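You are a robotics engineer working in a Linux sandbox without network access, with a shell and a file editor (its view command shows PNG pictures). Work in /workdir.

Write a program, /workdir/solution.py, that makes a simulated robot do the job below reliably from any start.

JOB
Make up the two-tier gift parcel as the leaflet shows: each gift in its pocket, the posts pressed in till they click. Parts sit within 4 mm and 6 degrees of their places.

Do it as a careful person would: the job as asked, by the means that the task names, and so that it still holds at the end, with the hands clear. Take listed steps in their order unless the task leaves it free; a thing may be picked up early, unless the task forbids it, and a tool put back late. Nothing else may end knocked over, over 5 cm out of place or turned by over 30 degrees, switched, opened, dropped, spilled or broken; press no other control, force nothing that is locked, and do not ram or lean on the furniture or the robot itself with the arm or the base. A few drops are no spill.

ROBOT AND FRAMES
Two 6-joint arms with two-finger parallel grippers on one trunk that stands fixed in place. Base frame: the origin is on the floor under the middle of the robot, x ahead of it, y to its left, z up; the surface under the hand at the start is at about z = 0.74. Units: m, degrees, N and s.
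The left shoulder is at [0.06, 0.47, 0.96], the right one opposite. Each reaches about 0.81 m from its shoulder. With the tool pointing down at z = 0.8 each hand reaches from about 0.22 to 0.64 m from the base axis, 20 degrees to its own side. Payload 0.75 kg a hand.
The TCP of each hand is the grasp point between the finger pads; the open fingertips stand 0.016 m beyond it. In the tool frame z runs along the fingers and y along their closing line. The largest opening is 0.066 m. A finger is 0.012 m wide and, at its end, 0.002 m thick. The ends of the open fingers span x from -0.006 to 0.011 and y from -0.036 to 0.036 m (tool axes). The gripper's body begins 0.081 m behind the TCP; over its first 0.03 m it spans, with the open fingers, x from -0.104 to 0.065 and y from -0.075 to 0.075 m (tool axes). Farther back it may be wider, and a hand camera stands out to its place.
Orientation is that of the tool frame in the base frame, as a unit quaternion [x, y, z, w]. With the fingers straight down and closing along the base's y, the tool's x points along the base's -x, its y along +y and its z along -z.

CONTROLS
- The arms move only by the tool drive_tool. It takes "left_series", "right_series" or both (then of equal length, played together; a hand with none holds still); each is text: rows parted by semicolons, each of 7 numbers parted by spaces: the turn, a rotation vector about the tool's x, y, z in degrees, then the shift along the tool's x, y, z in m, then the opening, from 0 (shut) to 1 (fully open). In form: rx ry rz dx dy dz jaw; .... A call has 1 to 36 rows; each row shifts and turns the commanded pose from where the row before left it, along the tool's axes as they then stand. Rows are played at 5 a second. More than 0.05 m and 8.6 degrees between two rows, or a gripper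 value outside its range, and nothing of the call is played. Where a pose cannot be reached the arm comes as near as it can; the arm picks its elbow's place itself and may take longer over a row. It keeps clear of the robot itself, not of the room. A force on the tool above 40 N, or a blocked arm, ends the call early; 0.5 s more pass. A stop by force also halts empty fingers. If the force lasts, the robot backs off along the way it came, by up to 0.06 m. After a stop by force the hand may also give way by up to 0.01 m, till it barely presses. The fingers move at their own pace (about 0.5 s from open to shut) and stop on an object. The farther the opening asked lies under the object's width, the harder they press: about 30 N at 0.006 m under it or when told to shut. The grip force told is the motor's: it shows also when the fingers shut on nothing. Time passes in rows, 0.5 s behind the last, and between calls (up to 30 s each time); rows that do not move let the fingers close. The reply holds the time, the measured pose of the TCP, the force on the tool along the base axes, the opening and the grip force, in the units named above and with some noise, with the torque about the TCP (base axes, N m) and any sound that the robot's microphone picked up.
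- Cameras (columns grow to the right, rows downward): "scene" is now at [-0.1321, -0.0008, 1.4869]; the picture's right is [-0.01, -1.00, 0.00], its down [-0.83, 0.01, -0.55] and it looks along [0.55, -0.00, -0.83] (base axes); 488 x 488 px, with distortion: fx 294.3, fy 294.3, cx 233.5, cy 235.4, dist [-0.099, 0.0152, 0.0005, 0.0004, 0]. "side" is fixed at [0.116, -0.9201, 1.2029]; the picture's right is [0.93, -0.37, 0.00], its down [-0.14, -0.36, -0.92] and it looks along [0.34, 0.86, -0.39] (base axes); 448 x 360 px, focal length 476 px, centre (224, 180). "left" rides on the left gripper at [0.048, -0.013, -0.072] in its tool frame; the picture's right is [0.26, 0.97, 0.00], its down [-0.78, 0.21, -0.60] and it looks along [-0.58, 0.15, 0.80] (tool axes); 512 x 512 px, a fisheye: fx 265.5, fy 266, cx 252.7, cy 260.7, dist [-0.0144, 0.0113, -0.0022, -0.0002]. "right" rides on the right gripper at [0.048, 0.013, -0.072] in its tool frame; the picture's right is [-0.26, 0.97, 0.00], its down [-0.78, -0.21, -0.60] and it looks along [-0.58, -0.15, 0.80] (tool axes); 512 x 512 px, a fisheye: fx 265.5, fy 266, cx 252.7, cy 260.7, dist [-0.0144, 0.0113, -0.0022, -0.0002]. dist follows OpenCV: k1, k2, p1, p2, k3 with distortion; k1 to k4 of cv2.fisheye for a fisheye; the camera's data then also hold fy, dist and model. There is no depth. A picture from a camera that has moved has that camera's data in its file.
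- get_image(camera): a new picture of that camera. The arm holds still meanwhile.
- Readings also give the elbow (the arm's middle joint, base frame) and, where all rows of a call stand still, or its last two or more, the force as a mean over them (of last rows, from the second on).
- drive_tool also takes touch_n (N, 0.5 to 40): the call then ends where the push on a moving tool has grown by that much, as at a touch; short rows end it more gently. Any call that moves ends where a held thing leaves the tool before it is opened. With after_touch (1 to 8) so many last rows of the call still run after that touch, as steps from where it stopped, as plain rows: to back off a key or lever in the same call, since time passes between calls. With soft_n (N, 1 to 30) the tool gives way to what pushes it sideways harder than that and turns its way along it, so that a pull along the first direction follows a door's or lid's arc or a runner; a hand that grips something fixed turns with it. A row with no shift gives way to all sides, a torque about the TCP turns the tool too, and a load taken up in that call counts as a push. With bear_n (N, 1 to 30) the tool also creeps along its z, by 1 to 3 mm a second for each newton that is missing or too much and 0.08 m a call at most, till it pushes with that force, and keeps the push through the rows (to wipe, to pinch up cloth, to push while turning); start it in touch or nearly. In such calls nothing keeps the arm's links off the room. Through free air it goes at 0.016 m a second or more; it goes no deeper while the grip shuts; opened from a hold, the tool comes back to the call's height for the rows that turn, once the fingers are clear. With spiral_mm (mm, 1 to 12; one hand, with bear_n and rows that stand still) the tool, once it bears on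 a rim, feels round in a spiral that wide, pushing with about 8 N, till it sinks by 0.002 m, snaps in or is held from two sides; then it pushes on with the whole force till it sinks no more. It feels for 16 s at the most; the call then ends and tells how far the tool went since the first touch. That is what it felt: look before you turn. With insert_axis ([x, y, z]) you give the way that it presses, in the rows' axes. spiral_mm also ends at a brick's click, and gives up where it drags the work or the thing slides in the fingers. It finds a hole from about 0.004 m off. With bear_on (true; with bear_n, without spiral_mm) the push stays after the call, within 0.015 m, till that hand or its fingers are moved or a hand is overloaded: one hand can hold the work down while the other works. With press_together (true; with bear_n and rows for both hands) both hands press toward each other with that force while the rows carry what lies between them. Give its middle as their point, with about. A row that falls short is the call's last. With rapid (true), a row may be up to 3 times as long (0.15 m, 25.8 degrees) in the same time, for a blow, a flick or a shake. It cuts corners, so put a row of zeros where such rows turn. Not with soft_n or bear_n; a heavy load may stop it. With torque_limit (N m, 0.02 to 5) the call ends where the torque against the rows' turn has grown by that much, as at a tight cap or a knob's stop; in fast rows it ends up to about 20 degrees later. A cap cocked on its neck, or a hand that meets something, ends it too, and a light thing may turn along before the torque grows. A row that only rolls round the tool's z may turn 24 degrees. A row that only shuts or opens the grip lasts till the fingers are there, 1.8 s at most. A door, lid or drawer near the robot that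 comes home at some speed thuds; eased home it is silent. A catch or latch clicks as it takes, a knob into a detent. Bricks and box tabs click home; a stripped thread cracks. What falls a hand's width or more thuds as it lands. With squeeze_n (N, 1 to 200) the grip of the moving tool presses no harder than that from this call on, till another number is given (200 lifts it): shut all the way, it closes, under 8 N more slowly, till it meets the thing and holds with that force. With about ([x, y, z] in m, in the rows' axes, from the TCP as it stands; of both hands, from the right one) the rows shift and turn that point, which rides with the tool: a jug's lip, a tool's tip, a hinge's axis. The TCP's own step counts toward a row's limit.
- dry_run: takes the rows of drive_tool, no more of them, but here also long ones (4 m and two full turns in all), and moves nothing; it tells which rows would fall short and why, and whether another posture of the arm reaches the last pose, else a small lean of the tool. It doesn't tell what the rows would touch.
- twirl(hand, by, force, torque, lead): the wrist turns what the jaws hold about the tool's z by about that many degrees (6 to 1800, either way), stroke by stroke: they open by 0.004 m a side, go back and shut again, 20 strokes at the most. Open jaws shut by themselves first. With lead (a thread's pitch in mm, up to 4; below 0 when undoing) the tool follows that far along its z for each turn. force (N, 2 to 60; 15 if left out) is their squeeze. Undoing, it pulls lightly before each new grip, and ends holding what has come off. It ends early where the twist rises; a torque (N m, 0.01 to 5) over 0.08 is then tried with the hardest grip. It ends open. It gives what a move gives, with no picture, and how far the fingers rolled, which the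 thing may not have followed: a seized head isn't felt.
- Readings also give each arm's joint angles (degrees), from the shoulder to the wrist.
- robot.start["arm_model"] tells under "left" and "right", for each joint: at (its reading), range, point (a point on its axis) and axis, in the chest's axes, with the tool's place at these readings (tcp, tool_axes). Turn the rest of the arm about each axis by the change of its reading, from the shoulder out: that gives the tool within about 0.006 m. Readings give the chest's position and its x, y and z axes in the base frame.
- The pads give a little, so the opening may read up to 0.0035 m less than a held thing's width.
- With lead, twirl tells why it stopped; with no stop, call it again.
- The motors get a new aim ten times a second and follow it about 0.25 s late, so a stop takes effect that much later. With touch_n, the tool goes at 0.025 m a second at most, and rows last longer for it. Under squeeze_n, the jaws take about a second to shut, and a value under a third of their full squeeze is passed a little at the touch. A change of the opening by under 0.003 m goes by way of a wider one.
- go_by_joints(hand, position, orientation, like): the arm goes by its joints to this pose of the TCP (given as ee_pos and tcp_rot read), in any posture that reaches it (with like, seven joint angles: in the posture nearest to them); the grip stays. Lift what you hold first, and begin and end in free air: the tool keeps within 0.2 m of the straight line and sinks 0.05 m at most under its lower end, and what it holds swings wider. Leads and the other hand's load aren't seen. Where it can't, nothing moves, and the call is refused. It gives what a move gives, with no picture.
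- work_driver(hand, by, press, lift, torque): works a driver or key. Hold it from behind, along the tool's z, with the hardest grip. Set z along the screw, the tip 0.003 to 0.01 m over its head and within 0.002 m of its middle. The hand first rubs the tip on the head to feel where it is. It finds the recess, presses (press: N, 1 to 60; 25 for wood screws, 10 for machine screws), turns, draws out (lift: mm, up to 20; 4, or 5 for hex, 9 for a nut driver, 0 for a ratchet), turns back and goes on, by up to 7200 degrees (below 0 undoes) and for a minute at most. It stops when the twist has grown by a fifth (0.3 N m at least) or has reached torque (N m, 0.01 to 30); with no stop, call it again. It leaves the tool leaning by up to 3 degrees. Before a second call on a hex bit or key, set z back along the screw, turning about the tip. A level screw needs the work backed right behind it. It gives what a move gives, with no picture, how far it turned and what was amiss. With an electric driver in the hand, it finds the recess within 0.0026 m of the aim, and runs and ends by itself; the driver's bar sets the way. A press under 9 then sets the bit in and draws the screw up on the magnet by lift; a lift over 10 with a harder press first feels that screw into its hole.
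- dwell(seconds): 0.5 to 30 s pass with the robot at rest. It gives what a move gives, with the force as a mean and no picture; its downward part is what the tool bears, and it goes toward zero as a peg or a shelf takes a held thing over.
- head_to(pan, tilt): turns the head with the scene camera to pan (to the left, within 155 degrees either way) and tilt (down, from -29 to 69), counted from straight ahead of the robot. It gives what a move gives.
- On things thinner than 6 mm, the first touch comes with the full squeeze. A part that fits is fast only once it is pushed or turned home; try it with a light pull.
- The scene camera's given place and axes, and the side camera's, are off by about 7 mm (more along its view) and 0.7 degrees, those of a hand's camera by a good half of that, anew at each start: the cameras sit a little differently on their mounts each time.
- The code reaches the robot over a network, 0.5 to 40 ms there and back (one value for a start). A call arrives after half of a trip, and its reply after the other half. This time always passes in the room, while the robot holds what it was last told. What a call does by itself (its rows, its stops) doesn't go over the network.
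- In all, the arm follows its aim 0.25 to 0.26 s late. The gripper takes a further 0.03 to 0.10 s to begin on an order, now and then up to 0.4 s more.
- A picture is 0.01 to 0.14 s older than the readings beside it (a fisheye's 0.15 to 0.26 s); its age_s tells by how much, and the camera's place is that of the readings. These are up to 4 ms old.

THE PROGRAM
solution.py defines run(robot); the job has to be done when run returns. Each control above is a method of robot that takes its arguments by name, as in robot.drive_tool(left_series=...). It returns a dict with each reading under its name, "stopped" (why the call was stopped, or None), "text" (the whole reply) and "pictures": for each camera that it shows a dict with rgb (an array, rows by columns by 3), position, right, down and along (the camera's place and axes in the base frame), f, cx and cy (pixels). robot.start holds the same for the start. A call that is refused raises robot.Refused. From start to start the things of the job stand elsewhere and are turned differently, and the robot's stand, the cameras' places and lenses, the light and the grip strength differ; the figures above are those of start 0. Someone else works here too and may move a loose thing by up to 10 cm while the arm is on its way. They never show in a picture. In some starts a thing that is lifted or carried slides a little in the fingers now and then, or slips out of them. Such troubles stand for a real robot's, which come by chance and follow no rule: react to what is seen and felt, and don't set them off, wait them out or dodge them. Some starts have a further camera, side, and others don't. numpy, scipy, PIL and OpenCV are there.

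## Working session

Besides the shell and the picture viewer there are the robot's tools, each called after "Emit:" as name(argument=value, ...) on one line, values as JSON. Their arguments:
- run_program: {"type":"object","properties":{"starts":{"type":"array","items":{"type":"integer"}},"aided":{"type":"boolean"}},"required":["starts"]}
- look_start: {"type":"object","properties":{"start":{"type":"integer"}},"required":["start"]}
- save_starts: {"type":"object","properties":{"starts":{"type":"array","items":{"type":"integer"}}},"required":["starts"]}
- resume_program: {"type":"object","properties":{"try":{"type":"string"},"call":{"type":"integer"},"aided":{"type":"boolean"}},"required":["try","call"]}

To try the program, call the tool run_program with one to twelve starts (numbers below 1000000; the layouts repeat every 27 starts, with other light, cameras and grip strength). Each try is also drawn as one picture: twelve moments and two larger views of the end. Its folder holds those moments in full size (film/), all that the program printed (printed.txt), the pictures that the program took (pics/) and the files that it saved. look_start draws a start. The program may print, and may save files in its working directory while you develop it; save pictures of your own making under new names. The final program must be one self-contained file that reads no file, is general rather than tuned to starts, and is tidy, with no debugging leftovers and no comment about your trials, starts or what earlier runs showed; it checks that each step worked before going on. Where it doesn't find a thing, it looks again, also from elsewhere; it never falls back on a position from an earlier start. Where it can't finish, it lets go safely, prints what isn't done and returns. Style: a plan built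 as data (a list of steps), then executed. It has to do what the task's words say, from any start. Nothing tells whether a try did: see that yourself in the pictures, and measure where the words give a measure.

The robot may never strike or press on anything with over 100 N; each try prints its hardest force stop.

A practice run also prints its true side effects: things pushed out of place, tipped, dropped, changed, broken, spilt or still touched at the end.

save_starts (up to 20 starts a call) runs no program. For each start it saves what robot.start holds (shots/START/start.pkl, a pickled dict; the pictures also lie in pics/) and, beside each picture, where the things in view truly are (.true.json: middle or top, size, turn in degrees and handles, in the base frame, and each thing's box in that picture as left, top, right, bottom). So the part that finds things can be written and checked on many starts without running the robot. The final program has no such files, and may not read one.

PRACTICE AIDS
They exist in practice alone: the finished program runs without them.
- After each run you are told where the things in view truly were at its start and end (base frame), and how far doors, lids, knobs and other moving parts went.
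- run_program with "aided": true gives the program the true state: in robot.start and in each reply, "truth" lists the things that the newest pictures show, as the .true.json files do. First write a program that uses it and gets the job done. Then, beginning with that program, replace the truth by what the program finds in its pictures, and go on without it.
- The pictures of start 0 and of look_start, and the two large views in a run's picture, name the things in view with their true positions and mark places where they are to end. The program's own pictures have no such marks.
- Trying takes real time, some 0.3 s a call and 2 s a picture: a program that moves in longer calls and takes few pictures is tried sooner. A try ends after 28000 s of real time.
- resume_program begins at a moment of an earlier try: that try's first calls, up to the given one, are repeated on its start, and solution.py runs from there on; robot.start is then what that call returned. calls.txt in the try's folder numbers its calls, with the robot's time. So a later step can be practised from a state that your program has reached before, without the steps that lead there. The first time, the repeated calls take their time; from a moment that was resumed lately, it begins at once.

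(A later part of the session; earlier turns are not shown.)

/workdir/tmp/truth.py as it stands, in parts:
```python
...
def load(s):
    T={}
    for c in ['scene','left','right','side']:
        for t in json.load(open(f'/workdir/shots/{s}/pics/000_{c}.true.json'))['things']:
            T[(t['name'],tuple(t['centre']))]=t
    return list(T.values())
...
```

```bash
cd /workdir/dev; cat > src/a_head.py <<'E'
"""Makes up the two-tier gift parcel of the leaflet.

Lengths are in metres and angles in degrees; a pose is a 4 x 4 matrix in the base frame.
"""
import itertools
from dataclasses import dataclass, field

import cv2
import numpy as np
from scipy.optimize import least_squares
from scipy.spatial import ConvexHull
from scipy.spatial.transform import Rotation

cv2.setNumThreads(1)

MM = 0.001
TABLE = 0.74


class Trouble(Exception):
    """A step did not work."""


E
cat > src/b_geometry.py <<'E'
# ---------------------------------------------------------------- geometry

def turn(axis, degrees):
    """Poses turned about axis 'x', 'y' or 'z'."""
    angle = np.radians(degrees)
    i, j = {"x": (1, 2), "y": (2, 0), "z": (0, 1)}[axis]
    pose = np.tile(np.eye(4), np.shape(angle) + (1, 1))
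    pose[..., i, i] = pose[..., j, j] = np.cos(angle)
    pose[..., j, i] = np.sin(angle)
    pose[..., i, j] = -np.sin(angle)
    return pose


def shift(x=0.0, y=0.0, z=0.0):
    place = np.stack(np.broadcast_arrays(x, y, z), axis=-1)
    pose = np.tile(np.eye(4), place.shape[:-1] + (1, 1))
    pose[..., :3, 3] = place
    return pose


def inverse(pose):
    return np.linalg.inv(pose)


def carry(pose, points):
    """Points of a body in the outer frame, for one pose or for each of several."""
    moved = np.asarray(points) @ np.swapaxes(pose[..., :3, :3], -1, -2)
    return moved + (pose[..., None, :3, 3] if np.ndim(points) > 1 else pose[..., :3, 3])


def twist(vector):
    """The pose given by a shift and a rotation vector in radians."""
    pose = np.eye(4)
    pose[:3, :3] = cv2.Rodrigues(np.array(vector[3:], float))[0]
    pose[:3, 3] = vector[:3]
    return pose


def untwist(pose):
    return np.concatenate([pose[..., :3, 3], Rotation.from_matrix(pose[..., :3, :3]).as_rotvec()], axis=-1)


def norm(vectors):
    return np.linalg.norm(vectors, axis=-1)


def unit(vectors):
    return vectors / np.maximum(norm(vectors), 1e-12)[..., None]


def angle_between(a, b):
    cosine = ((a[..., :3, :3] * b[..., :3, :3]).sum((-1, -2)) - 1) / 2
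    return np.degrees(np.arccos(np.clip(cosine, -1, 1)))


def lean(pose):
    """The angle between a pose's z axis and the vertical."""
    return np.degrees(np.arccos(np.clip(pose[..., 2, 2], -1, 1)))


def heading(vector):
    return np.degrees(np.arctan2(vector[..., 1], vector[..., 0]))


def level(pose):
    return shift(*pose[:3, 3]) @ turn("z", heading(pose[:3, 0]))


def grid(*axes):
    return np.stack(np.meshgrid(*axes, indexing="ij"), axis=-1).reshape(-1, len(axes))


def spread(x, y, z, rx, ry, rz):
    """How far a pose may be off, from millimetres and degrees."""
    return np.r_[np.array([x, y, z]) * MM, np.radians([rx, ry, rz])]


E
cat > src/c_arm.py <<'E'
# ---------------------------------------------------------------- arms

UPPER_ARM = np.array([0.06, 0.0, 0.3])
FOREARM = 0.3
HAND = 0.2
FULL_REACH = 0.598
OPENING = 0.066
SHOULDERS = {"left": np.array([0.06, 0.47, 0.96]), "right": np.array([0.06, -0.47, 0.96])}


class Arm:
    """One arm: its kinematics, its calibration and motion that allows for joint friction."""

    def __init__(self, robot, side):
        self.robot, self.side, self.shoulder = robot, side, SHOULDERS[side]
        self.reply = robot.start
        self.offsets = np.zeros(6)      # true joint angles less the read ones
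        self.mount = None               # the hand camera in the tool frame
        self.aim = self.read_pose()     # the commanded pose
        self.aim_known = False
        self.jaw = 1.0
        self.load = None                # the part in the hand
        self.grasp = None               # its pose in the tool frame
        # By how much the command must lead each joint to keep it moving up, or down.
        self.lead_up = np.array([0.1, 0.8, 0.35, 0.1, 0.15, 0.15])
        self.lead_down = np.array([-0.1, -1.4, -0.25, -0.2, -0.4, -0.15])

    def forward(self, joints):
        q = np.moveaxis(joints, -1, 0)
        return (shift(*self.shoulder) @ turn("z", q[0]) @ turn("y", q[1]) @ shift(*UPPER_ARM)
                @ turn("y", q[2]) @ shift(z=FOREARM) @ turn("z", q[3]) @ turn("y", q[4])
                @ turn("z", q[5]) @ shift(z=HAND))

    def wrist(self, pose):
        """From the shoulder to the wrist."""
        return pose[..., :3, 3] - HAND * pose[..., :3, 2] - self.shoulder

    def solve(self, pose):
        wrist, upper = self.wrist(pose), norm(UPPER_ARM)
        crook = np.arctan2(UPPER_ARM[0], UPPER_ARM[2])
        bend = np.arccos(np.clip((norm(wrist) ** 2 - upper ** 2 - FOREARM ** 2) / (2 * upper * FOREARM), -1, 1))
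        rise = np.arctan2(norm(wrist[..., :2]), wrist[..., 2])
        rise = rise - np.arctan2(FOREARM * np.sin(bend), upper + FOREARM * np.cos(bend))
        q1, q2, q3 = heading(wrist), np.degrees(rise - crook), np.degrees(bend + crook)
        hand = turn("y", -q2 - q3) @ turn("z", -q1) @ pose
        roll = np.degrees(np.arctan2(hand[..., 2, 1], -hand[..., 2, 0]))
        return np.stack([q1, q2, q3, heading(hand[..., :3, 2]), lean(hand), roll], axis=-1)

    def reaches(self, pose):
        """Whether the pose lies within reach and well away from joint ends and a straight wrist."""
        q = self.solve(pose)
        wrist = self.wrist(pose)
        return ((norm(wrist) < FULL_REACH) & (norm(wrist[..., :2]) > 0.17) & (abs(q[..., 0]) < 95)
                & (q[..., 1] < 67.5) & (abs(q[..., 3]) < 130) & (q[..., 4] > 14) & (q[..., 4] < 118)
                & (abs(q[..., 5]) < 163))

    def read_pose(self):
        pose = shift(*self.reply[self.side + "_ee_pos"])
        pose[:3, :3] = Rotation.from_quat(self.reply[self.side + "_tcp_rot"]).as_matrix()
        return pose

    @property
    def joints(self):
        return self.solve(self.read_pose()) + self.offsets

    @property
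    def pose(self):
        return self.forward(self.joints)

    @property
    def lead(self):
        return self.solve(self.aim) - self.solve(self.read_pose())

    @property
    def width(self):
        return self.reply[self.side + "_grip_width"]

    @property
    def force(self):
        return np.array(self.reply[self.side + "_force"])

    def play(self, aims, rests=0):
        """Plays commanded poses as rows; tells whether all of them were played."""
        rows, poses, aim = [], [], self.aim
        for goal in aims:
            step = untwist(inverse(aim) @ goal)
            count = int(max(norm(step[:3]) / 0.048, np.degrees(norm(step[3:])) / 8.3)) + 1
            for left in range(count, 0, -1):
                step = untwist(inverse(aim) @ goal) / left
                row = np.r_[np.degrees(step[3:]).round(2), step[:3].round(4)]
                aim = aim @ twist(np.r_[row[3:], np.radians(row[:3])])
                rows.append(row)
                poses.append(aim)
        rows += [np.zeros(6)] * rests
        poses += [aim] * rests
        for first in range(0, len(rows), 36):
            series = ";".join(" ".join(f"{value:.4f}" for value in (*row, self.jaw)) for row in rows[first:first + 36])
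            self.reply = self.robot.drive_tool(**{self.side + "_series": series})
            self.aim = poses[first:first + 36][-1]
            if self.reply["stopped"] or "out of reach" in self.reply["text"]:
                self.aim, self.aim_known = self.read_pose(), False
                return False
        return True

    def follow(self, path, rests=0, learn=False):
        """Moves through true joint angles, the command leading each joint by its friction."""
        lead, last, way, aims = np.clip(self.lead, self.lead_down, self.lead_up), self.joints, np.zeros(6), []
        for joints in path:
            moves = abs(joints - last) > 0.04
            way = np.where(moves, np.sign(joints - last), way)
            last = np.where(moves, joints, last)
            lead = np.where(way > 0, self.lead_up, np.where(way < 0, self.lead_down, lead))
            aims.append(joints - self.offsets + lead)
        run = (path[-1] - path[len(path) // 2]) * way
        done = self.play(self.forward(np.array(aims)), rests)
        if done and learn:
            change = 0.25 * np.clip(self.lead - lead, -0.6, 0.6) * (run > 0.4)
            self.lead_up += change * (way > 0)
            self.lead_down += change * (way < 0)
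        return done

    def slide(self, goal, step=8 * MM, rests=0, learn=False):
        """Moves the tool along a straight line."""
        start = self.pose
        change = untwist(inverse(start) @ goal)
        count = int(max(norm(change[:3]) / step, np.degrees(norm(change[3:])) / 4)) + 1
        poses = np.array([start @ twist(change * part) for part in np.arange(1, count + 1) / count])
        return self.follow(self.solve(poses), rests, learn)

    def nudge(self, goal, gain=1.0, share=0.7):
        """One small correction by the three joints that carry the wrist."""
        wanted = self.solve(shift(*(goal[:3, 3] - self.pose[:3, 3])) @ self.pose) - self.joints
        probes = self.forward(self.joints + np.eye(6)[:3] * 0.01)[:, :3, 3] - self.pose[:3, 3]
        wanted[:3] = np.linalg.solve(probes.T / 0.01, goal[:3, 3] - self.pose[:3, 3])
        wanted[3:] = 0
        lead = self.lead
        lead = np.where(wanted > 0.02, np.maximum(lead, share * self.lead_up), lead)
        lead = np.where(wanted < -0.02, np.minimum(lead, share * self.lead_down), lead)
        return self.play([self.forward(self.joints - self.offsets + gain * wanted + lead)], rests=1)

    def anchor(self):
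        """Gives the arm an absolute command, so that its aim is known exactly. Needs free air."""
        aim = self.read_pose()
        self.reply = self.robot.go_by_joints(hand=self.side, position=self.reply[self.side + "_ee_pos"],
                                             orientation=self.reply[self.side + "_tcp_rot"])
        self.aim, self.aim_known = aim, True

    def set_jaw(self, width, rests=2):
        self.jaw = float(np.clip(width / OPENING, 0, 1))
        return self.play([], rests)


E
cat > e6.py <<'E'
def run(robot):
    import sys,pickle
    sys.stdout=open('out.txt','w',buffering=1)
    np.set_printoptions(precision=2,suppress=True,linewidth=200)
    L=Arm(robot,'left'); L.anchor(); print(L.reply['t'],L.lead, L.reply['text'][-200:])
    L.follow(np.linspace(L.joints,[10,-20,110,0,90,0],14)[1:])
    a=Arm(robot,'right'); a.reply=L.reply; a.anchor(); print(a.lead)
    for v in (0.04,-0.04,0.004,-0.004):
        for k in range(3): a.reply=robot.drive_tool(right_series=';'.join(['0 0 %.4f 0 0 0 1'%v]*36))
        print('round',v,a.lead)
    rng=np.random.default_rng(1); out=[]
    for n in range(24):
        while 1:
            T=shift(rng.uniform(.33,.5),rng.uniform(-.2,.12),0.86)@turn('z',rng.uniform(10,90))@turn('y',180-rng.uniform(0,45))
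            if a.reaches(T) and a.reaches(shift(z=0.06)@T): break
        a.follow(np.linspace(a.joints,a.solve(shift(z=0.06)@T),12)[1:])
        a.slide(shift(z=0.015)@T,learn=True); E=[a.pose[:3,3]-T[:3,3]-[0,0,0.015]]
        a.slide(T,step=0.003,learn=True,rests=1); E.append(a.pose[:3,3]-T[:3,3])
        g,s=[(1,0.7),(0.7,0.3),(0.8,-9)][n%3]; tr=[(a.solve(a.aim),a.joints)]
        for k in range(5):
            G=T.copy(); G[2,3]=a.pose[2,3]-0.0003
            a.nudge(G,g,s); E.append(a.pose[:3,3]-T[:3,3]); tr.append((a.solve(a.aim),a.joints))
        P=a.pose; a.play([shift(z=-0.001*k)@a.aim for k in range(1,7)]); E.append(a.pose[:3,3]-P[:3,3]); tr.append((a.solve(a.aim),a.joints))
        P=a.pose; a.slide(shift(z=0.006)@P,step=0.002); E.append(a.pose[:3,3]-P[:3,3]); tr.append((a.solve(a.aim),a.joints))
        a.slide(shift(z=0.05)@P,learn=True); E.append(a.pose[:3,3]-P[:3,3])
        E=np.array(E)@turn('z',a.joints[0])[:3,:3]*1000; out.append((E,tr))
    print(a.lead_up,a.lead_down)
    pickle.dump(out,open('servo.pkl','wb'))
    E=np.array([o[0] for o in out])
    for k in range(3):
        print('variant',k); print(np.sqrt((E[k::3]**2).mean(0)).T)
    print(E[3:].mean(0).T)
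E
cat src/a_* src/b_* src/c_* e6.py > ../solution.py
```

```text
(no output)
```

Emit:
run_program(starts=[48], aided=true)

```text
start 48: the program ran to its end; ended at 468 s after 279 calls; force stops 1, the hardest at 40 N; side effects: none; picture: runs/011_start48/film.png
truly, at the start (base frame, m): large rattan tray middle [0.484, 0.006, 0.756], turned -92.0 degrees; tea carton middle [0.634, 0.12, 0.778], turned 171.0 degrees; coffee carton middle [0.436, 0.235, 0.786], turned 51.0 degrees; date carton middle [0.617, 0.364, 0.786], turned -4.0 degrees; small jam jar middle [0.631, 0.285, 0.776], turned 17.0 degrees; small honey jar middle [0.564, 0.492, 0.768], turned -99.0 degrees; small jam jar middle [0.302, 0.073, 0.768], turned -16.0 degrees; small honey jar middle [0.362, 0.494, 0.768], turned -44.0 degrees; small rattan tray middle [0.387, -0.3, 0.764], turned -90.0 degrees; sweet carton middle [0.318, -0.093, 0.767], turned 22.0 degrees; sweet carton middle [0.319, 0.148, 0.767], turned -145.0 degrees; sweet carton middle [0.487, 0.377, 0.775], turned 20.0 degrees; sweet carton middle [0.543, 0.355, 0.775], turned -29.0 degrees; sweet carton middle [0.686, 0.49, 0.767], turned -103.0 degrees; greeting sign middle [0.507, -0.395, 0.771], turned -90.0 degrees; rattan arch middle [0.602, -0.3, 0.8], turned -90.0 degrees
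truly, at the end (base frame, m): large rattan tray middle [0.491, 0.014, 0.756], turned -92.0 degrees; tea carton middle [0.634, 0.12, 0.778], turned 171.0 degrees; coffee carton middle [0.436, 0.235, 0.786], turned 51.0 degrees; date carton middle [0.617, 0.364, 0.786], turned -4.0 degrees; small jam jar middle [0.631, 0.285, 0.776], turned 17.0 degrees; small honey jar middle [0.564, 0.492, 0.768], turned -99.0 degrees; small jam jar middle [0.303, 0.075, 0.768], turned -18.0 degrees; small honey jar middle [0.362, 0.494, 0.768], turned -44.0 degrees; small rattan tray middle [0.387, -0.3, 0.764], turned -90.0 degrees; sweet carton middle [0.318, -0.093, 0.767], turned 22.0 degrees; sweet carton middle [0.319, 0.148, 0.767], turned -145.0 degrees; sweet carton middle [0.487, 0.377, 0.775], turned 20.0 degrees; sweet carton middle [0.543, 0.355, 0.775], turned -29.0 degrees; sweet carton middle [0.686, 0.49, 0.767], turned -103.0 degrees; greeting sign middle [0.507, -0.395, 0.771], turned -90.0 degrees; rattan arch middle [0.602, -0.3, 0.8], turned -90.0 degrees
```

```bash
cd /workdir; cat $(ls -d runs/*/ | tail -1)out.txt
```

```text
0.8 [ 0.01 -0.07  0.01  0.09 -0.02 -0.1 ] .0, 65.9, 0.2, 98.5, 60.1]
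right_elbow: [0.1284, -0.3491, 1.2333]
chest position: [-0.0002, -0.0001, 0.9598]
chest axes: [[1.0, 0.0, 0.0], [0.0, 1.0, 0.0], [0.0, 0.0, 1.0]]
head pan, tilt: [2.4, 52.9]
[-0.01 -0.08 -0.16 -0.04  0.08 -0.02]
round 0.04 [-0.04 -0.62 -0.31  0.1   0.21 -4.03]
round -0.04 [-0.06 -0.67 -0.56 -0.    0.31 -0.28]
round 0.004 [-0.05 -0.79 -0.34 -0.    0.21 -0.28]
round -0.004 [-0.06 -0.8  -0.41 -0.    0.28 -0.28]
[ 0.1  -0.25  0.22  0.17  0.2   0.19] [-0.1  -2.52 -0.81 -0.08 -0.48 -0.23]
variant 0
[[ 1.48  0.88  1.21  1.45  1.01  0.94  1.53  1.07  1.15  2.65]
 [ 0.53  0.47  0.57  0.6   0.32  0.45  0.39  0.43  0.44  0.48]
 [ 7.47  3.02  7.78 13.27 17.99 21.37 25.46  4.58  6.09 45.2 ]]
variant 1
[[ 2.1   4.25  1.28  1.42  1.68  1.33  0.97  1.58  1.48  1.88]
 [ 0.39  1.14  0.73  0.45  0.41  0.41  0.38  0.39  0.57  0.71]
 [ 5.5   9.35 11.04 12.6  14.28 16.16 18.19  3.69  4.8  46.7 ]]
variant 2
[[ 1.37  1.18  4.36  6.09  3.93  2.78  3.44  1.5   1.57  1.9 ]
 [ 1.01  0.67  0.56  0.67  0.8   0.86  0.89  0.71  0.43  0.69]
 [ 3.69  3.38 20.2  36.93 44.52 48.69 52.06  4.06  6.45 47.62]]
[[ -0.33   0.19  -1.45  -2.19  -1.47  -0.96  -1.2    0.94  -0.15  -0.67]
 [ -0.25  -0.15  -0.17  -0.13  -0.12   0.01  -0.12  -0.1   -0.14  -0.22]
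 [ -1.27  -0.79  -7.34 -14.01 -18.22 -20.93 -23.65  -3.47   4.83  47.57]]
```

```bash
cd /workdir/dev; python3 - <<'E'
s=open('src/c_arm.py').read()
s=s.replace("np.degrees(step[3:]).round(2)","np.degrees(step[3:]).round(1)")
s=s.replace("""        lead = np.where(wanted > 0.02, np.maximum(lead, share * self.lead_up), lead)
        lead = np.where(wanted < -0.02, np.minimum(lead, share * self.lead_down), lead)
""","""        middle, half = (self.lead_up + self.lead_down) / 2, (self.lead_up - self.lead_down) / 2
        lead = np.where(wanted > 0.02, np.maximum(lead, middle + share * half), lead)
        lead = np.where(wanted < -0.02, np.minimum(lead, middle - share * half), lead)
""")
open('src/c_arm.py','w').write(s)
s=open('e6.py').read()
s=s.replace("for v in (0.04,-0.04,0.004,-0.004):","for v in (0.1,-0.1):").replace("0.86)@","0.90)@")
open('e6.py','w').write(s)
E
cat src/a_* src/b_* src/c_* e6.py > ../solution.py
```

```text
(no output)
```

Emit:
run_program(starts=[48], aided=true)

```text
start 48: the program ran to its end; ended at 418 s after 273 calls; force stops 0; side effects: none; picture: runs/012_start48/film.png
truly, at the start (base frame, m): large rattan tray middle [0.484, 0.006, 0.756], turned -92.0 degrees; tea carton middle [0.634, 0.12, 0.778], turned 171.0 degrees; coffee carton middle [0.436, 0.235, 0.786], turned 51.0 degrees; date carton middle [0.617, 0.364, 0.786], turned -4.0 degrees; small jam jar middle [0.631, 0.285, 0.776], turned 17.0 degrees; small honey jar middle [0.564, 0.492, 0.768], turned -99.0 degrees; small jam jar middle [0.302, 0.073, 0.768], turned -16.0 degrees; small honey jar middle [0.362, 0.494, 0.768], turned -44.0 degrees; small rattan tray middle [0.387, -0.3, 0.764], turned -90.0 degrees; sweet carton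 middle [0.318, -0.093, 0.767], turned 22.0 degrees; sweet carton middle [0.319, 0.148, 0.767], turned -145.0 degrees; sweet carton middle [0.487, 0.377, 0.775], turned 20.0 degrees; sweet carton middle [0.543, 0.355, 0.775], turned -29.0 degrees; sweet carton middle [0.686, 0.49, 0.767], turned -103.0 degrees; greeting sign middle [0.507, -0.395, 0.771], turned -90.0 degrees; rattan arch middle [0.602, -0.3, 0.8], turned -90.0 degrees
truly, at the end (base frame, m): large rattan tray middle [0.484, 0.006, 0.756], turned -92.0 degrees; tea carton middle [0.634, 0.12, 0.778], turned 171.0 degrees; coffee carton middle [0.436, 0.235, 0.786], turned 51.0 degrees; date carton middle [0.617, 0.364, 0.786], turned -4.0 degrees; small jam jar middle [0.631, 0.285, 0.776], turned 17.0 degrees; small honey jar middle [0.564, 0.492, 0.768], turned -99.0 degrees; small jam jar middle [0.302, 0.073, 0.768], turned -16.0 degrees; small honey jar middle [0.362, 0.494, 0.768], turned -44.0 degrees; small rattan tray middle [0.387, -0.3, 0.764], turned -90.0 degrees; sweet carton middle [0.318, -0.093, 0.767], turned 22.0 degrees; sweet carton middle [0.319, 0.148, 0.767], turned -145.0 degrees; sweet carton middle [0.487, 0.377, 0.775], turned 20.0 degrees; sweet carton middle [0.543, 0.355, 0.775], turned -29.0 degrees; sweet carton middle [0.686, 0.49, 0.767], turned -103.0 degrees; greeting sign middle [0.507, -0.395, 0.771], turned -90.0 degrees; rattan arch middle [0.602, -0.3, 0.8], turned -90.0 degrees
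```

```bash
cd /workdir; R=$(ls -d runs/*/ | tail -1); tail -17 ${R}out.txt; python3 - <<E
import pickle,numpy as np
np.set_printoptions(precision=2,suppress=True,linewidth=200,sign=' ',floatmode='fixed')
o=pickle.load(open('${R}servo.pkl','rb'))
for E,tr in o[12:18]:
    a=np.array([t[0] for t in tr]); q=np.array([t[1] for t in tr])
    print('rad',E[1:,0],'z',E[1:,2])
    for j in (1,2,4): print('  q%d'%(j+1),a[:,j]-q[0,j],q[:,j]-q[0,j])
E
```

```text
round -0.1 [-0.05 -0.79 -0.32  0.06  0.09 -0.16]
[ 0.1  -0.15  0.06  0.08  0.43  0.32] [-0.1  -2.58 -1.08 -0.21 -0.35 -0.35]
variant 0
[[ 1.18  0.71  1.29  1.11  1.56  1.48  0.55  1.68  1.31  2.16]
 [ 0.62  0.39  0.63  0.23  0.57  0.33  0.27  0.37  0.65  0.77]
 [ 7.88  2.21  9.01 14.16 19.49 24.69 28.15  3.03  7.04 45.49]]
variant 1
[[ 1.34  1.2   1.54  1.45  0.71  0.52  0.83  1.23  1.73  1.72]
 [ 0.55  0.77  0.61  0.45  0.48  0.49  0.45  0.49  1.    0.91]
 [ 4.94  5.5   6.57  7.85  8.92  9.35  9.38  3.78  5.65 46.98]]
variant 2
[[ 1.15  1.29  1.14  0.97  0.95  0.63  0.68  1.7   0.97  1.29]
 [ 0.54  0.3   0.32  0.33  0.46  0.44  0.47  0.31  0.37  0.83]
 [ 5.35  5.43  6.44  7.49  8.03  8.45  9.73  3.95  4.37 45.63]]
[[-0.56 -0.66 -0.4  -0.32 -0.31 -0.23 -0.17  1.22  0.24 -0.44]
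 [-0.17 -0.14 -0.2  -0.13  0.04  0.02  0.01  0.1  -0.31 -0.52]
 [-3.06 -2.6  -3.59 -4.69 -5.59 -6.41 -7.28 -3.14  5.51 47.13]]
rad [-0.76  0.34 -2.12  0.93  0.16  0.03 -0.58  1.53  0.72] z [-0.90 -2.00 -5.40 -4.60 -4.70 -4.70 -3.30  6.20 49.70]
  q2 [-0.22 -0.04 -0.06  0.27 -1.73 -1.73 -1.39 -2.41] [ 0.00  0.21  0.31  0.56  0.57  0.54  0.57  0.47]
  q3 [ 0.04 -1.03  0.01 -0.96 -0.07 -0.01  0.60 -1.09] [ 0.00 -0.11  0.34 -0.21 -0.22 -0.18  0.45 -0.62]
  q5 [-0.34 -0.26 -0.32 -0.29 -0.21 -0.25 -1.20  0.22] [ 0.00 -0.20 -0.18 -0.34 -0.11 -0.12 -0.88  0.28]
rad [-0.41 -1.10 -0.91 -0.49  0.03  0.36  1.25  2.72  0.80] z [-0.70 -3.90 -3.80 -4.00 -3.90 -4.10 -4.20  8.90 50.30]
  q2 [-0.03  0.03  0.18  0.31  0.39  0.39  0.77 -1.79] [ 0.00  0.29  0.33  0.50  0.59  0.67  1.18  0.76]
  q3 [-0.33 -0.66 -0.89 -1.07 -1.15 -1.12 -0.56 -2.08] [ 0.00  0.12  0.04 -0.21 -0.39 -0.48 -0.52 -1.55]
  q5 [ 0.13  0.11  0.17  0.22  0.22  0.18 -0.75  0.98] [ 0.00 -0.07 -0.01  0.18  0.27  0.28 -0.20  0.67]
rad [ 0.05 -0.50 -0.71 -0.85 -0.93 -1.09  3.18 -0.26  0.53] z [-1.20 -1.70 -2.10 -3.40 -3.60 -6.50 -1.90  6.20 50.00]
  q2 [-0.47 -0.46 -0.37 -0.24 -0.10  0.05  0.45 -2.30] [ 0.00 -0.00  0.06  0.12  0.19  0.51  0.72  0.13]
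  q3 [ 0.34  0.37  0.27  0.11 -0.09 -0.29  0.25 -1.22] [ 0.00  0.09  0.07  0.23  0.14  0.17  0.28  0.04]
  q5 [-0.49 -0.52 -0.52 -0.47 -0.42 -0.36 -1.30 -0.03] [ 0.00  0.02  0.10 -0.12  0.01 -0.09 -1.24 -0.60]
rad [-0.44 -0.32  0.63  0.39 -0.05 -0.12  1.00  1.78  0.82] z [-0.50 -1.00 -0.00  0.20  0.10 -0.20 -1.60  9.00 54.00]
  q2 [-0.19 -0.09 -0.02 -2.17 -2.18 -0.55  0.04 -3.13] [ 0.00  0.11  0.13  0.00 -0.06  0.00  0.08 -0.73]
  q3 [ 0.05 -0.86 -0.91 -0.17 -0.04 -0.10  0.38 -1.09] [ 0.00 -0.07 -0.28 -0.11 -0.00 -0.05  0.34 -0.37]
  q5 [-0.15 -0.15 -0.19 -0.18 -0.19 -0.13 -1.19  0.28] [ 0.00  0.06  0.17 -0.03 -0.07  0.01 -1.04 -0.05]
rad [-0.59  1.73  1.69 -0.46 -0.23 -0.01  2.27 -0.58 -0.40] z [-0.40  0.00 -0.10 -2.40 -2.20 -2.00  0.80  4.40 48.40]
  q2 [-0.30 -0.24 -1.78 -1.92 -0.87 -0.82 -0.32 -2.89] [ 0.00  0.09  0.09  0.08  0.06  0.09  0.13 -0.22]
  q3 [ 0.36 -0.56  0.05  0.29 -0.23 -0.28  0.17 -0.96] [ 0.00 -0.02  0.00  0.36  0.44  0.36  0.37 -0.15]
  q5 [-0.87 -0.91 -0.85 -0.88 -0.84 -0.83 -1.71 -0.40] [ 0.00 -0.79 -0.79 -0.69 -0.84 -0.77 -1.52 -0.39]
rad [-1.58 -1.44 -1.30 -0.56 -0.20  0.08  1.77  0.92 -0.05] z [-2.10 -3.30 -5.90 -6.00 -7.00 -6.90 -4.60  4.10 47.40]
  q2 [-0.19  0.01  0.22  0.39  0.49  0.54  0.99 -1.69] [ 0.00  0.13  0.50  0.53  0.67  0.71  1.35  1.29]
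  q3 [-0.27 -0.54 -0.81 -1.03 -1.15 -1.20 -0.76 -1.74] [ 0.00 -0.01 -0.24 -0.19 -0.23 -0.33 -0.47 -1.24]
  q5 [-0.31 -0.31 -0.30 -0.32 -0.29 -0.28 -1.10  0.07] [ 0.00 -0.10  0.03 -0.28 -0.37 -0.33 -0.87  0.07]
```

```bash
cd /workdir; ls; ls dev dev/src runs; cat dev/src/a_head.py dev/src/b_geometry.py dev/src/c_arm.py
```

```text
dev
pics
runs
shots
solution.py
start0
tmp
dev:
e1.py
e2.py
e3.py
e4.py
e5.py
e6.py
fits.pkl
fits2.pkl
mont.py
plot.py
src
t1.py
t10.py
t2.py
t3.py
t4.py
t5.py
t6.py
t7.py
t8.py
t9.py
tfit.py
vlib.py
xlib.py

dev/src:
a_head.py
b_geometry.py
c_arm.py

runs:
003_start1
004_start0
005_start10
006_start10
007_start21
007_start4
007_start9
008_start21
009_start21
010_start10
011_start48
012_start48
"""Makes up the two-tier gift parcel of the leaflet.

Lengths are in metres and angles in degrees; a pose is a 4 x 4 matrix in the base frame.
"""
import itertools
from dataclasses import dataclass, field

import cv2
import numpy as np
from scipy.optimize import least_squares
from scipy.spatial import ConvexHull
from scipy.spatial.transform import Rotation

cv2.setNumThreads(1)

MM = 0.001
TABLE = 0.74


class Trouble(Exception):
    """A step did not work."""


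# ---------------------------------------------------------------- geometry

def turn(axis, degrees):
    """Poses turned about axis 'x', 'y' or 'z'."""
    angle = np.radians(degrees)
    i, j = {"x": (1, 2), "y": (2, 0), "z": (0, 1)}[axis]
    pose = np.tile(np.eye(4), np.shape(angle) + (1, 1))
    pose[..., i, i] = pose[..., j, j] = np.cos(angle)
    pose[..., j, i] = np.sin(angle)
    pose[..., i, j] = -np.sin(angle)
    return pose


def shift(x=0.0, y=0.0, z=0.0):
    place = np.stack(np.broadcast_arrays(x, y, z), axis=-1)
    pose = np.tile(np.eye(4), place.shape[:-1] + (1, 1))
    pose[..., :3, 3] = place
    return pose


def inverse(pose):
    return np.linalg.inv(pose)


def carry(pose, points):
    """Points of a body in the outer frame, for one pose or for each of several."""
    moved = np.asarray(points) @ np.swapaxes(pose[..., :3, :3], -1, -2)
    return moved + (pose[..., None, :3, 3] if np.ndim(points) > 1 else pose[..., :3, 3])


def twist(vector):
    """The pose given by a shift and a rotation vector in radians."""
    pose = np.eye(4)
    pose[:3, :3] = cv2.Rodrigues(np.array(vector[3:], float))[0]
    pose[:3, 3] = vector[:3]
    return pose


def untwist(pose):
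    return np.concatenate([pose[..., :3, 3], Rotation.from_matrix(pose[..., :3, :3]).as_rotvec()], axis=-1)


def norm(vectors):
    return np.linalg.norm(vectors, axis=-1)


def unit(vectors):
    return vectors / np.maximum(norm(vectors), 1e-12)[..., None]


def angle_between(a, b):
    cosine = ((a[..., :3, :3] * b[..., :3, :3]).sum((-1, -2)) - 1) / 2
    return np.degrees(np.arccos(np.clip(cosine, -1, 1)))


def lean(pose):
    """The angle between a pose's z axis and the vertical."""
    return np.degrees(np.arccos(np.clip(pose[..., 2, 2], -1, 1)))


def heading(vector):
    return np.degrees(np.arctan2(vector[..., 1], vector[..., 0]))


def level(pose):
    return shift(*pose[:3, 3]) @ turn("z", heading(pose[:3, 0]))


def grid(*axes):
    return np.stack(np.meshgrid(*axes, indexing="ij"), axis=-1).reshape(-1, len(axes))


def spread(x, y, z, rx, ry, rz):
    """How far a pose may be off, from millimetres and degrees."""
    return np.r_[np.array([x, y, z]) * MM, np.radians([rx, ry, rz])]


# ---------------------------------------------------------------- arms

UPPER_ARM = np.array([0.06, 0.0, 0.3])
FOREARM = 0.3
HAND = 0.2
FULL_REACH = 0.598
OPENING = 0.066
SHOULDERS = {"left": np.array([0.06, 0.47, 0.96]), "right": np.array([0.06, -0.47, 0.96])}


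class Arm:
    """One arm: its kinematics, its calibration and motion that allows for joint friction."""

    def __init__(self, robot, side):
        self.robot, self.side, self.shoulder = robot, side, SHOULDERS[side]
        self.reply = robot.start
        self.offsets = np.zeros(6)      # true joint angles less the read ones
        self.mount = None               # the hand camera in the tool frame
        self.aim = self.read_pose()     # the commanded pose
        self.aim_known = False
        self.jaw = 1.0
        self.load = None                # the part in the hand
        self.grasp = None               # its pose in the tool frame
        # By how much the command must lead each joint to keep it moving up, or down.
        self.lead_up = np.array([0.1, 0.8, 0.35, 0.1, 0.15, 0.15])
        self.lead_down = np.array([-0.1, -1.4, -0.25, -0.2, -0.4, -0.15])

    def forward(self, joints):
        q = np.moveaxis(joints, -1, 0)
        return (shift(*self.shoulder) @ turn("z", q[0]) @ turn("y", q[1]) @ shift(*UPPER_ARM)
                @ turn("y", q[2]) @ shift(z=FOREARM) @ turn("z", q[3]) @ turn("y", q[4])
                @ turn("z", q[5]) @ shift(z=HAND))

    def wrist(self, pose):
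        """From the shoulder to the wrist."""
        return pose[..., :3, 3] - HAND * pose[..., :3, 2] - self.shoulder

    def solve(self, pose):
        wrist, upper = self.wrist(pose), norm(UPPER_ARM)
        crook = np.arctan2(UPPER_ARM[0], UPPER_ARM[2])
        bend = np.arccos(np.clip((norm(wrist) ** 2 - upper ** 2 - FOREARM ** 2) / (2 * upper * FOREARM), -1, 1))
        rise = np.arctan2(norm(wrist[..., :2]), wrist[..., 2])
        rise = rise - np.arctan2(FOREARM * np.sin(bend), upper + FOREARM * np.cos(bend))
        q1, q2, q3 = heading(wrist), np.degrees(rise - crook), np.degrees(bend + crook)
        hand = turn("y", -q2 - q3) @ turn("z", -q1) @ pose
        roll = np.degrees(np.arctan2(hand[..., 2, 1], -hand[..., 2, 0]))
        return np.stack([q1, q2, q3, heading(hand[..., :3, 2]), lean(hand), roll], axis=-1)

    def reaches(self, pose):
        """Whether the pose lies within reach and well away from joint ends and a straight wrist."""
        q = self.solve(pose)
        wrist = self.wrist(pose)
        return ((norm(wrist) < FULL_REACH) & (norm(wrist[..., :2]) > 0.17) & (abs(q[..., 0]) < 95)
                & (q[..., 1] < 67.5) & (abs(q[..., 3]) < 130) & (q[..., 4] > 14) & (q[..., 4] < 118)
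                & (abs(q[..., 5]) < 163))

    def read_pose(self):
        pose = shift(*self.reply[self.side + "_ee_pos"])
        pose[:3, :3] = Rotation.from_quat(self.reply[self.side + "_tcp_rot"]).as_matrix()
        return pose

    @property
    def joints(self):
        return self.solve(self.read_pose()) + self.offsets

    @property
    def pose(self):
        return self.forward(self.joints)

    @property
    def lead(self):
        return self.solve(self.aim) - self.solve(self.read_pose())

    @property
    def width(self):
        return self.reply[self.side + "_grip_width"]

    @property
    def force(self):
        return np.array(self.reply[self.side + "_force"])

    def play(self, aims, rests=0):
        """Plays commanded poses as rows; tells whether all of them were played."""
        rows, poses, aim = [], [], self.aim
        for goal in aims:
            step = untwist(inverse(aim) @ goal)
            count = int(max(norm(step[:3]) / 0.048, np.degrees(norm(step[3:])) / 8.3)) + 1
            for left in range(count, 0, -1):
                step = untwist(inverse(aim) @ goal) / left
                row = np.r_[np.degrees(step[3:]).round(1), step[:3].round(4)]
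                aim = aim @ twist(np.r_[row[3:], np.radians(row[:3])])
                rows.append(row)
                poses.append(aim)
        rows += [np.zeros(6)] * rests
        poses += [aim] * rests
        for first in range(0, len(rows), 36):
            series = ";".join(" ".join(f"{value:.4f}" for value in (*row, self.jaw)) for row in rows[first:first + 36])
            self.reply = self.robot.drive_tool(**{self.side + "_series": series})
            self.aim = poses[first:first + 36][-1]
            if self.reply["stopped"] or "out of reach" in self.reply["text"]:
                self.aim, self.aim_known = self.read_pose(), False
                return False
        return True

    def follow(self, path, rests=0, learn=False):
        """Moves through true joint angles, the command leading each joint by its friction."""
        lead, last, way, aims = np.clip(self.lead, self.lead_down, self.lead_up), self.joints, np.zeros(6), []
        for joints in path:
            moves = abs(joints - last) > 0.04
            way = np.where(moves, np.sign(joints - last), way)
            last = np.where(moves, joints, last)
            lead = np.where(way > 0, self.lead_up, np.where(way < 0, self.lead_down, lead))
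            aims.append(joints - self.offsets + lead)
        run = (path[-1] - path[len(path) // 2]) * way
        done = self.play(self.forward(np.array(aims)), rests)
        if done and learn:
            change = 0.25 * np.clip(self.lead - lead, -0.6, 0.6) * (run > 0.4)
            self.lead_up += change * (way > 0)
            self.lead_down += change * (way < 0)
        return done

    def slide(self, goal, step=8 * MM, rests=0, learn=False):
        """Moves the tool along a straight line."""
        start = self.pose
        change = untwist(inverse(start) @ goal)
        count = int(max(norm(change[:3]) / step, np.degrees(norm(change[3:])) / 4)) + 1
        poses = np.array([start @ twist(change * part) for part in np.arange(1, count + 1) / count])
        return self.follow(self.solve(poses), rests, learn)

    def nudge(self, goal, gain=1.0, share=0.7):
        """One small correction by the three joints that carry the wrist."""
        wanted = self.solve(shift(*(goal[:3, 3] - self.pose[:3, 3])) @ self.pose) - self.joints
        probes = self.forward(self.joints + np.eye(6)[:3] * 0.01)[:, :3, 3] - self.pose[:3, 3]
        wanted[:3] = np.linalg.solve(probes.T / 0.01, goal[:3, 3] - self.pose[:3, 3])
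        wanted[3:] = 0
        lead = self.lead
        middle, half = (self.lead_up + self.lead_down) / 2, (self.lead_up - self.lead_down) / 2
        lead = np.where(wanted > 0.02, np.maximum(lead, middle + share * half), lead)
        lead = np.where(wanted < -0.02, np.minimum(lead, middle - share * half), lead)
        return self.play([self.forward(self.joints - self.offsets + gain * wanted + lead)], rests=1)

    def anchor(self):
        """Gives the arm an absolute command, so that its aim is known exactly. Needs free air."""
        aim = self.read_pose()
        self.reply = self.robot.go_by_joints(hand=self.side, position=self.reply[self.side + "_ee_pos"],
                                             orientation=self.reply[self.side + "_tcp_rot"])
        self.aim, self.aim_known = aim, True

    def set_jaw(self, width, rests=2):
        self.jaw = float(np.clip(width / OPENING, 0, 1))
        return self.play([], rests)
```

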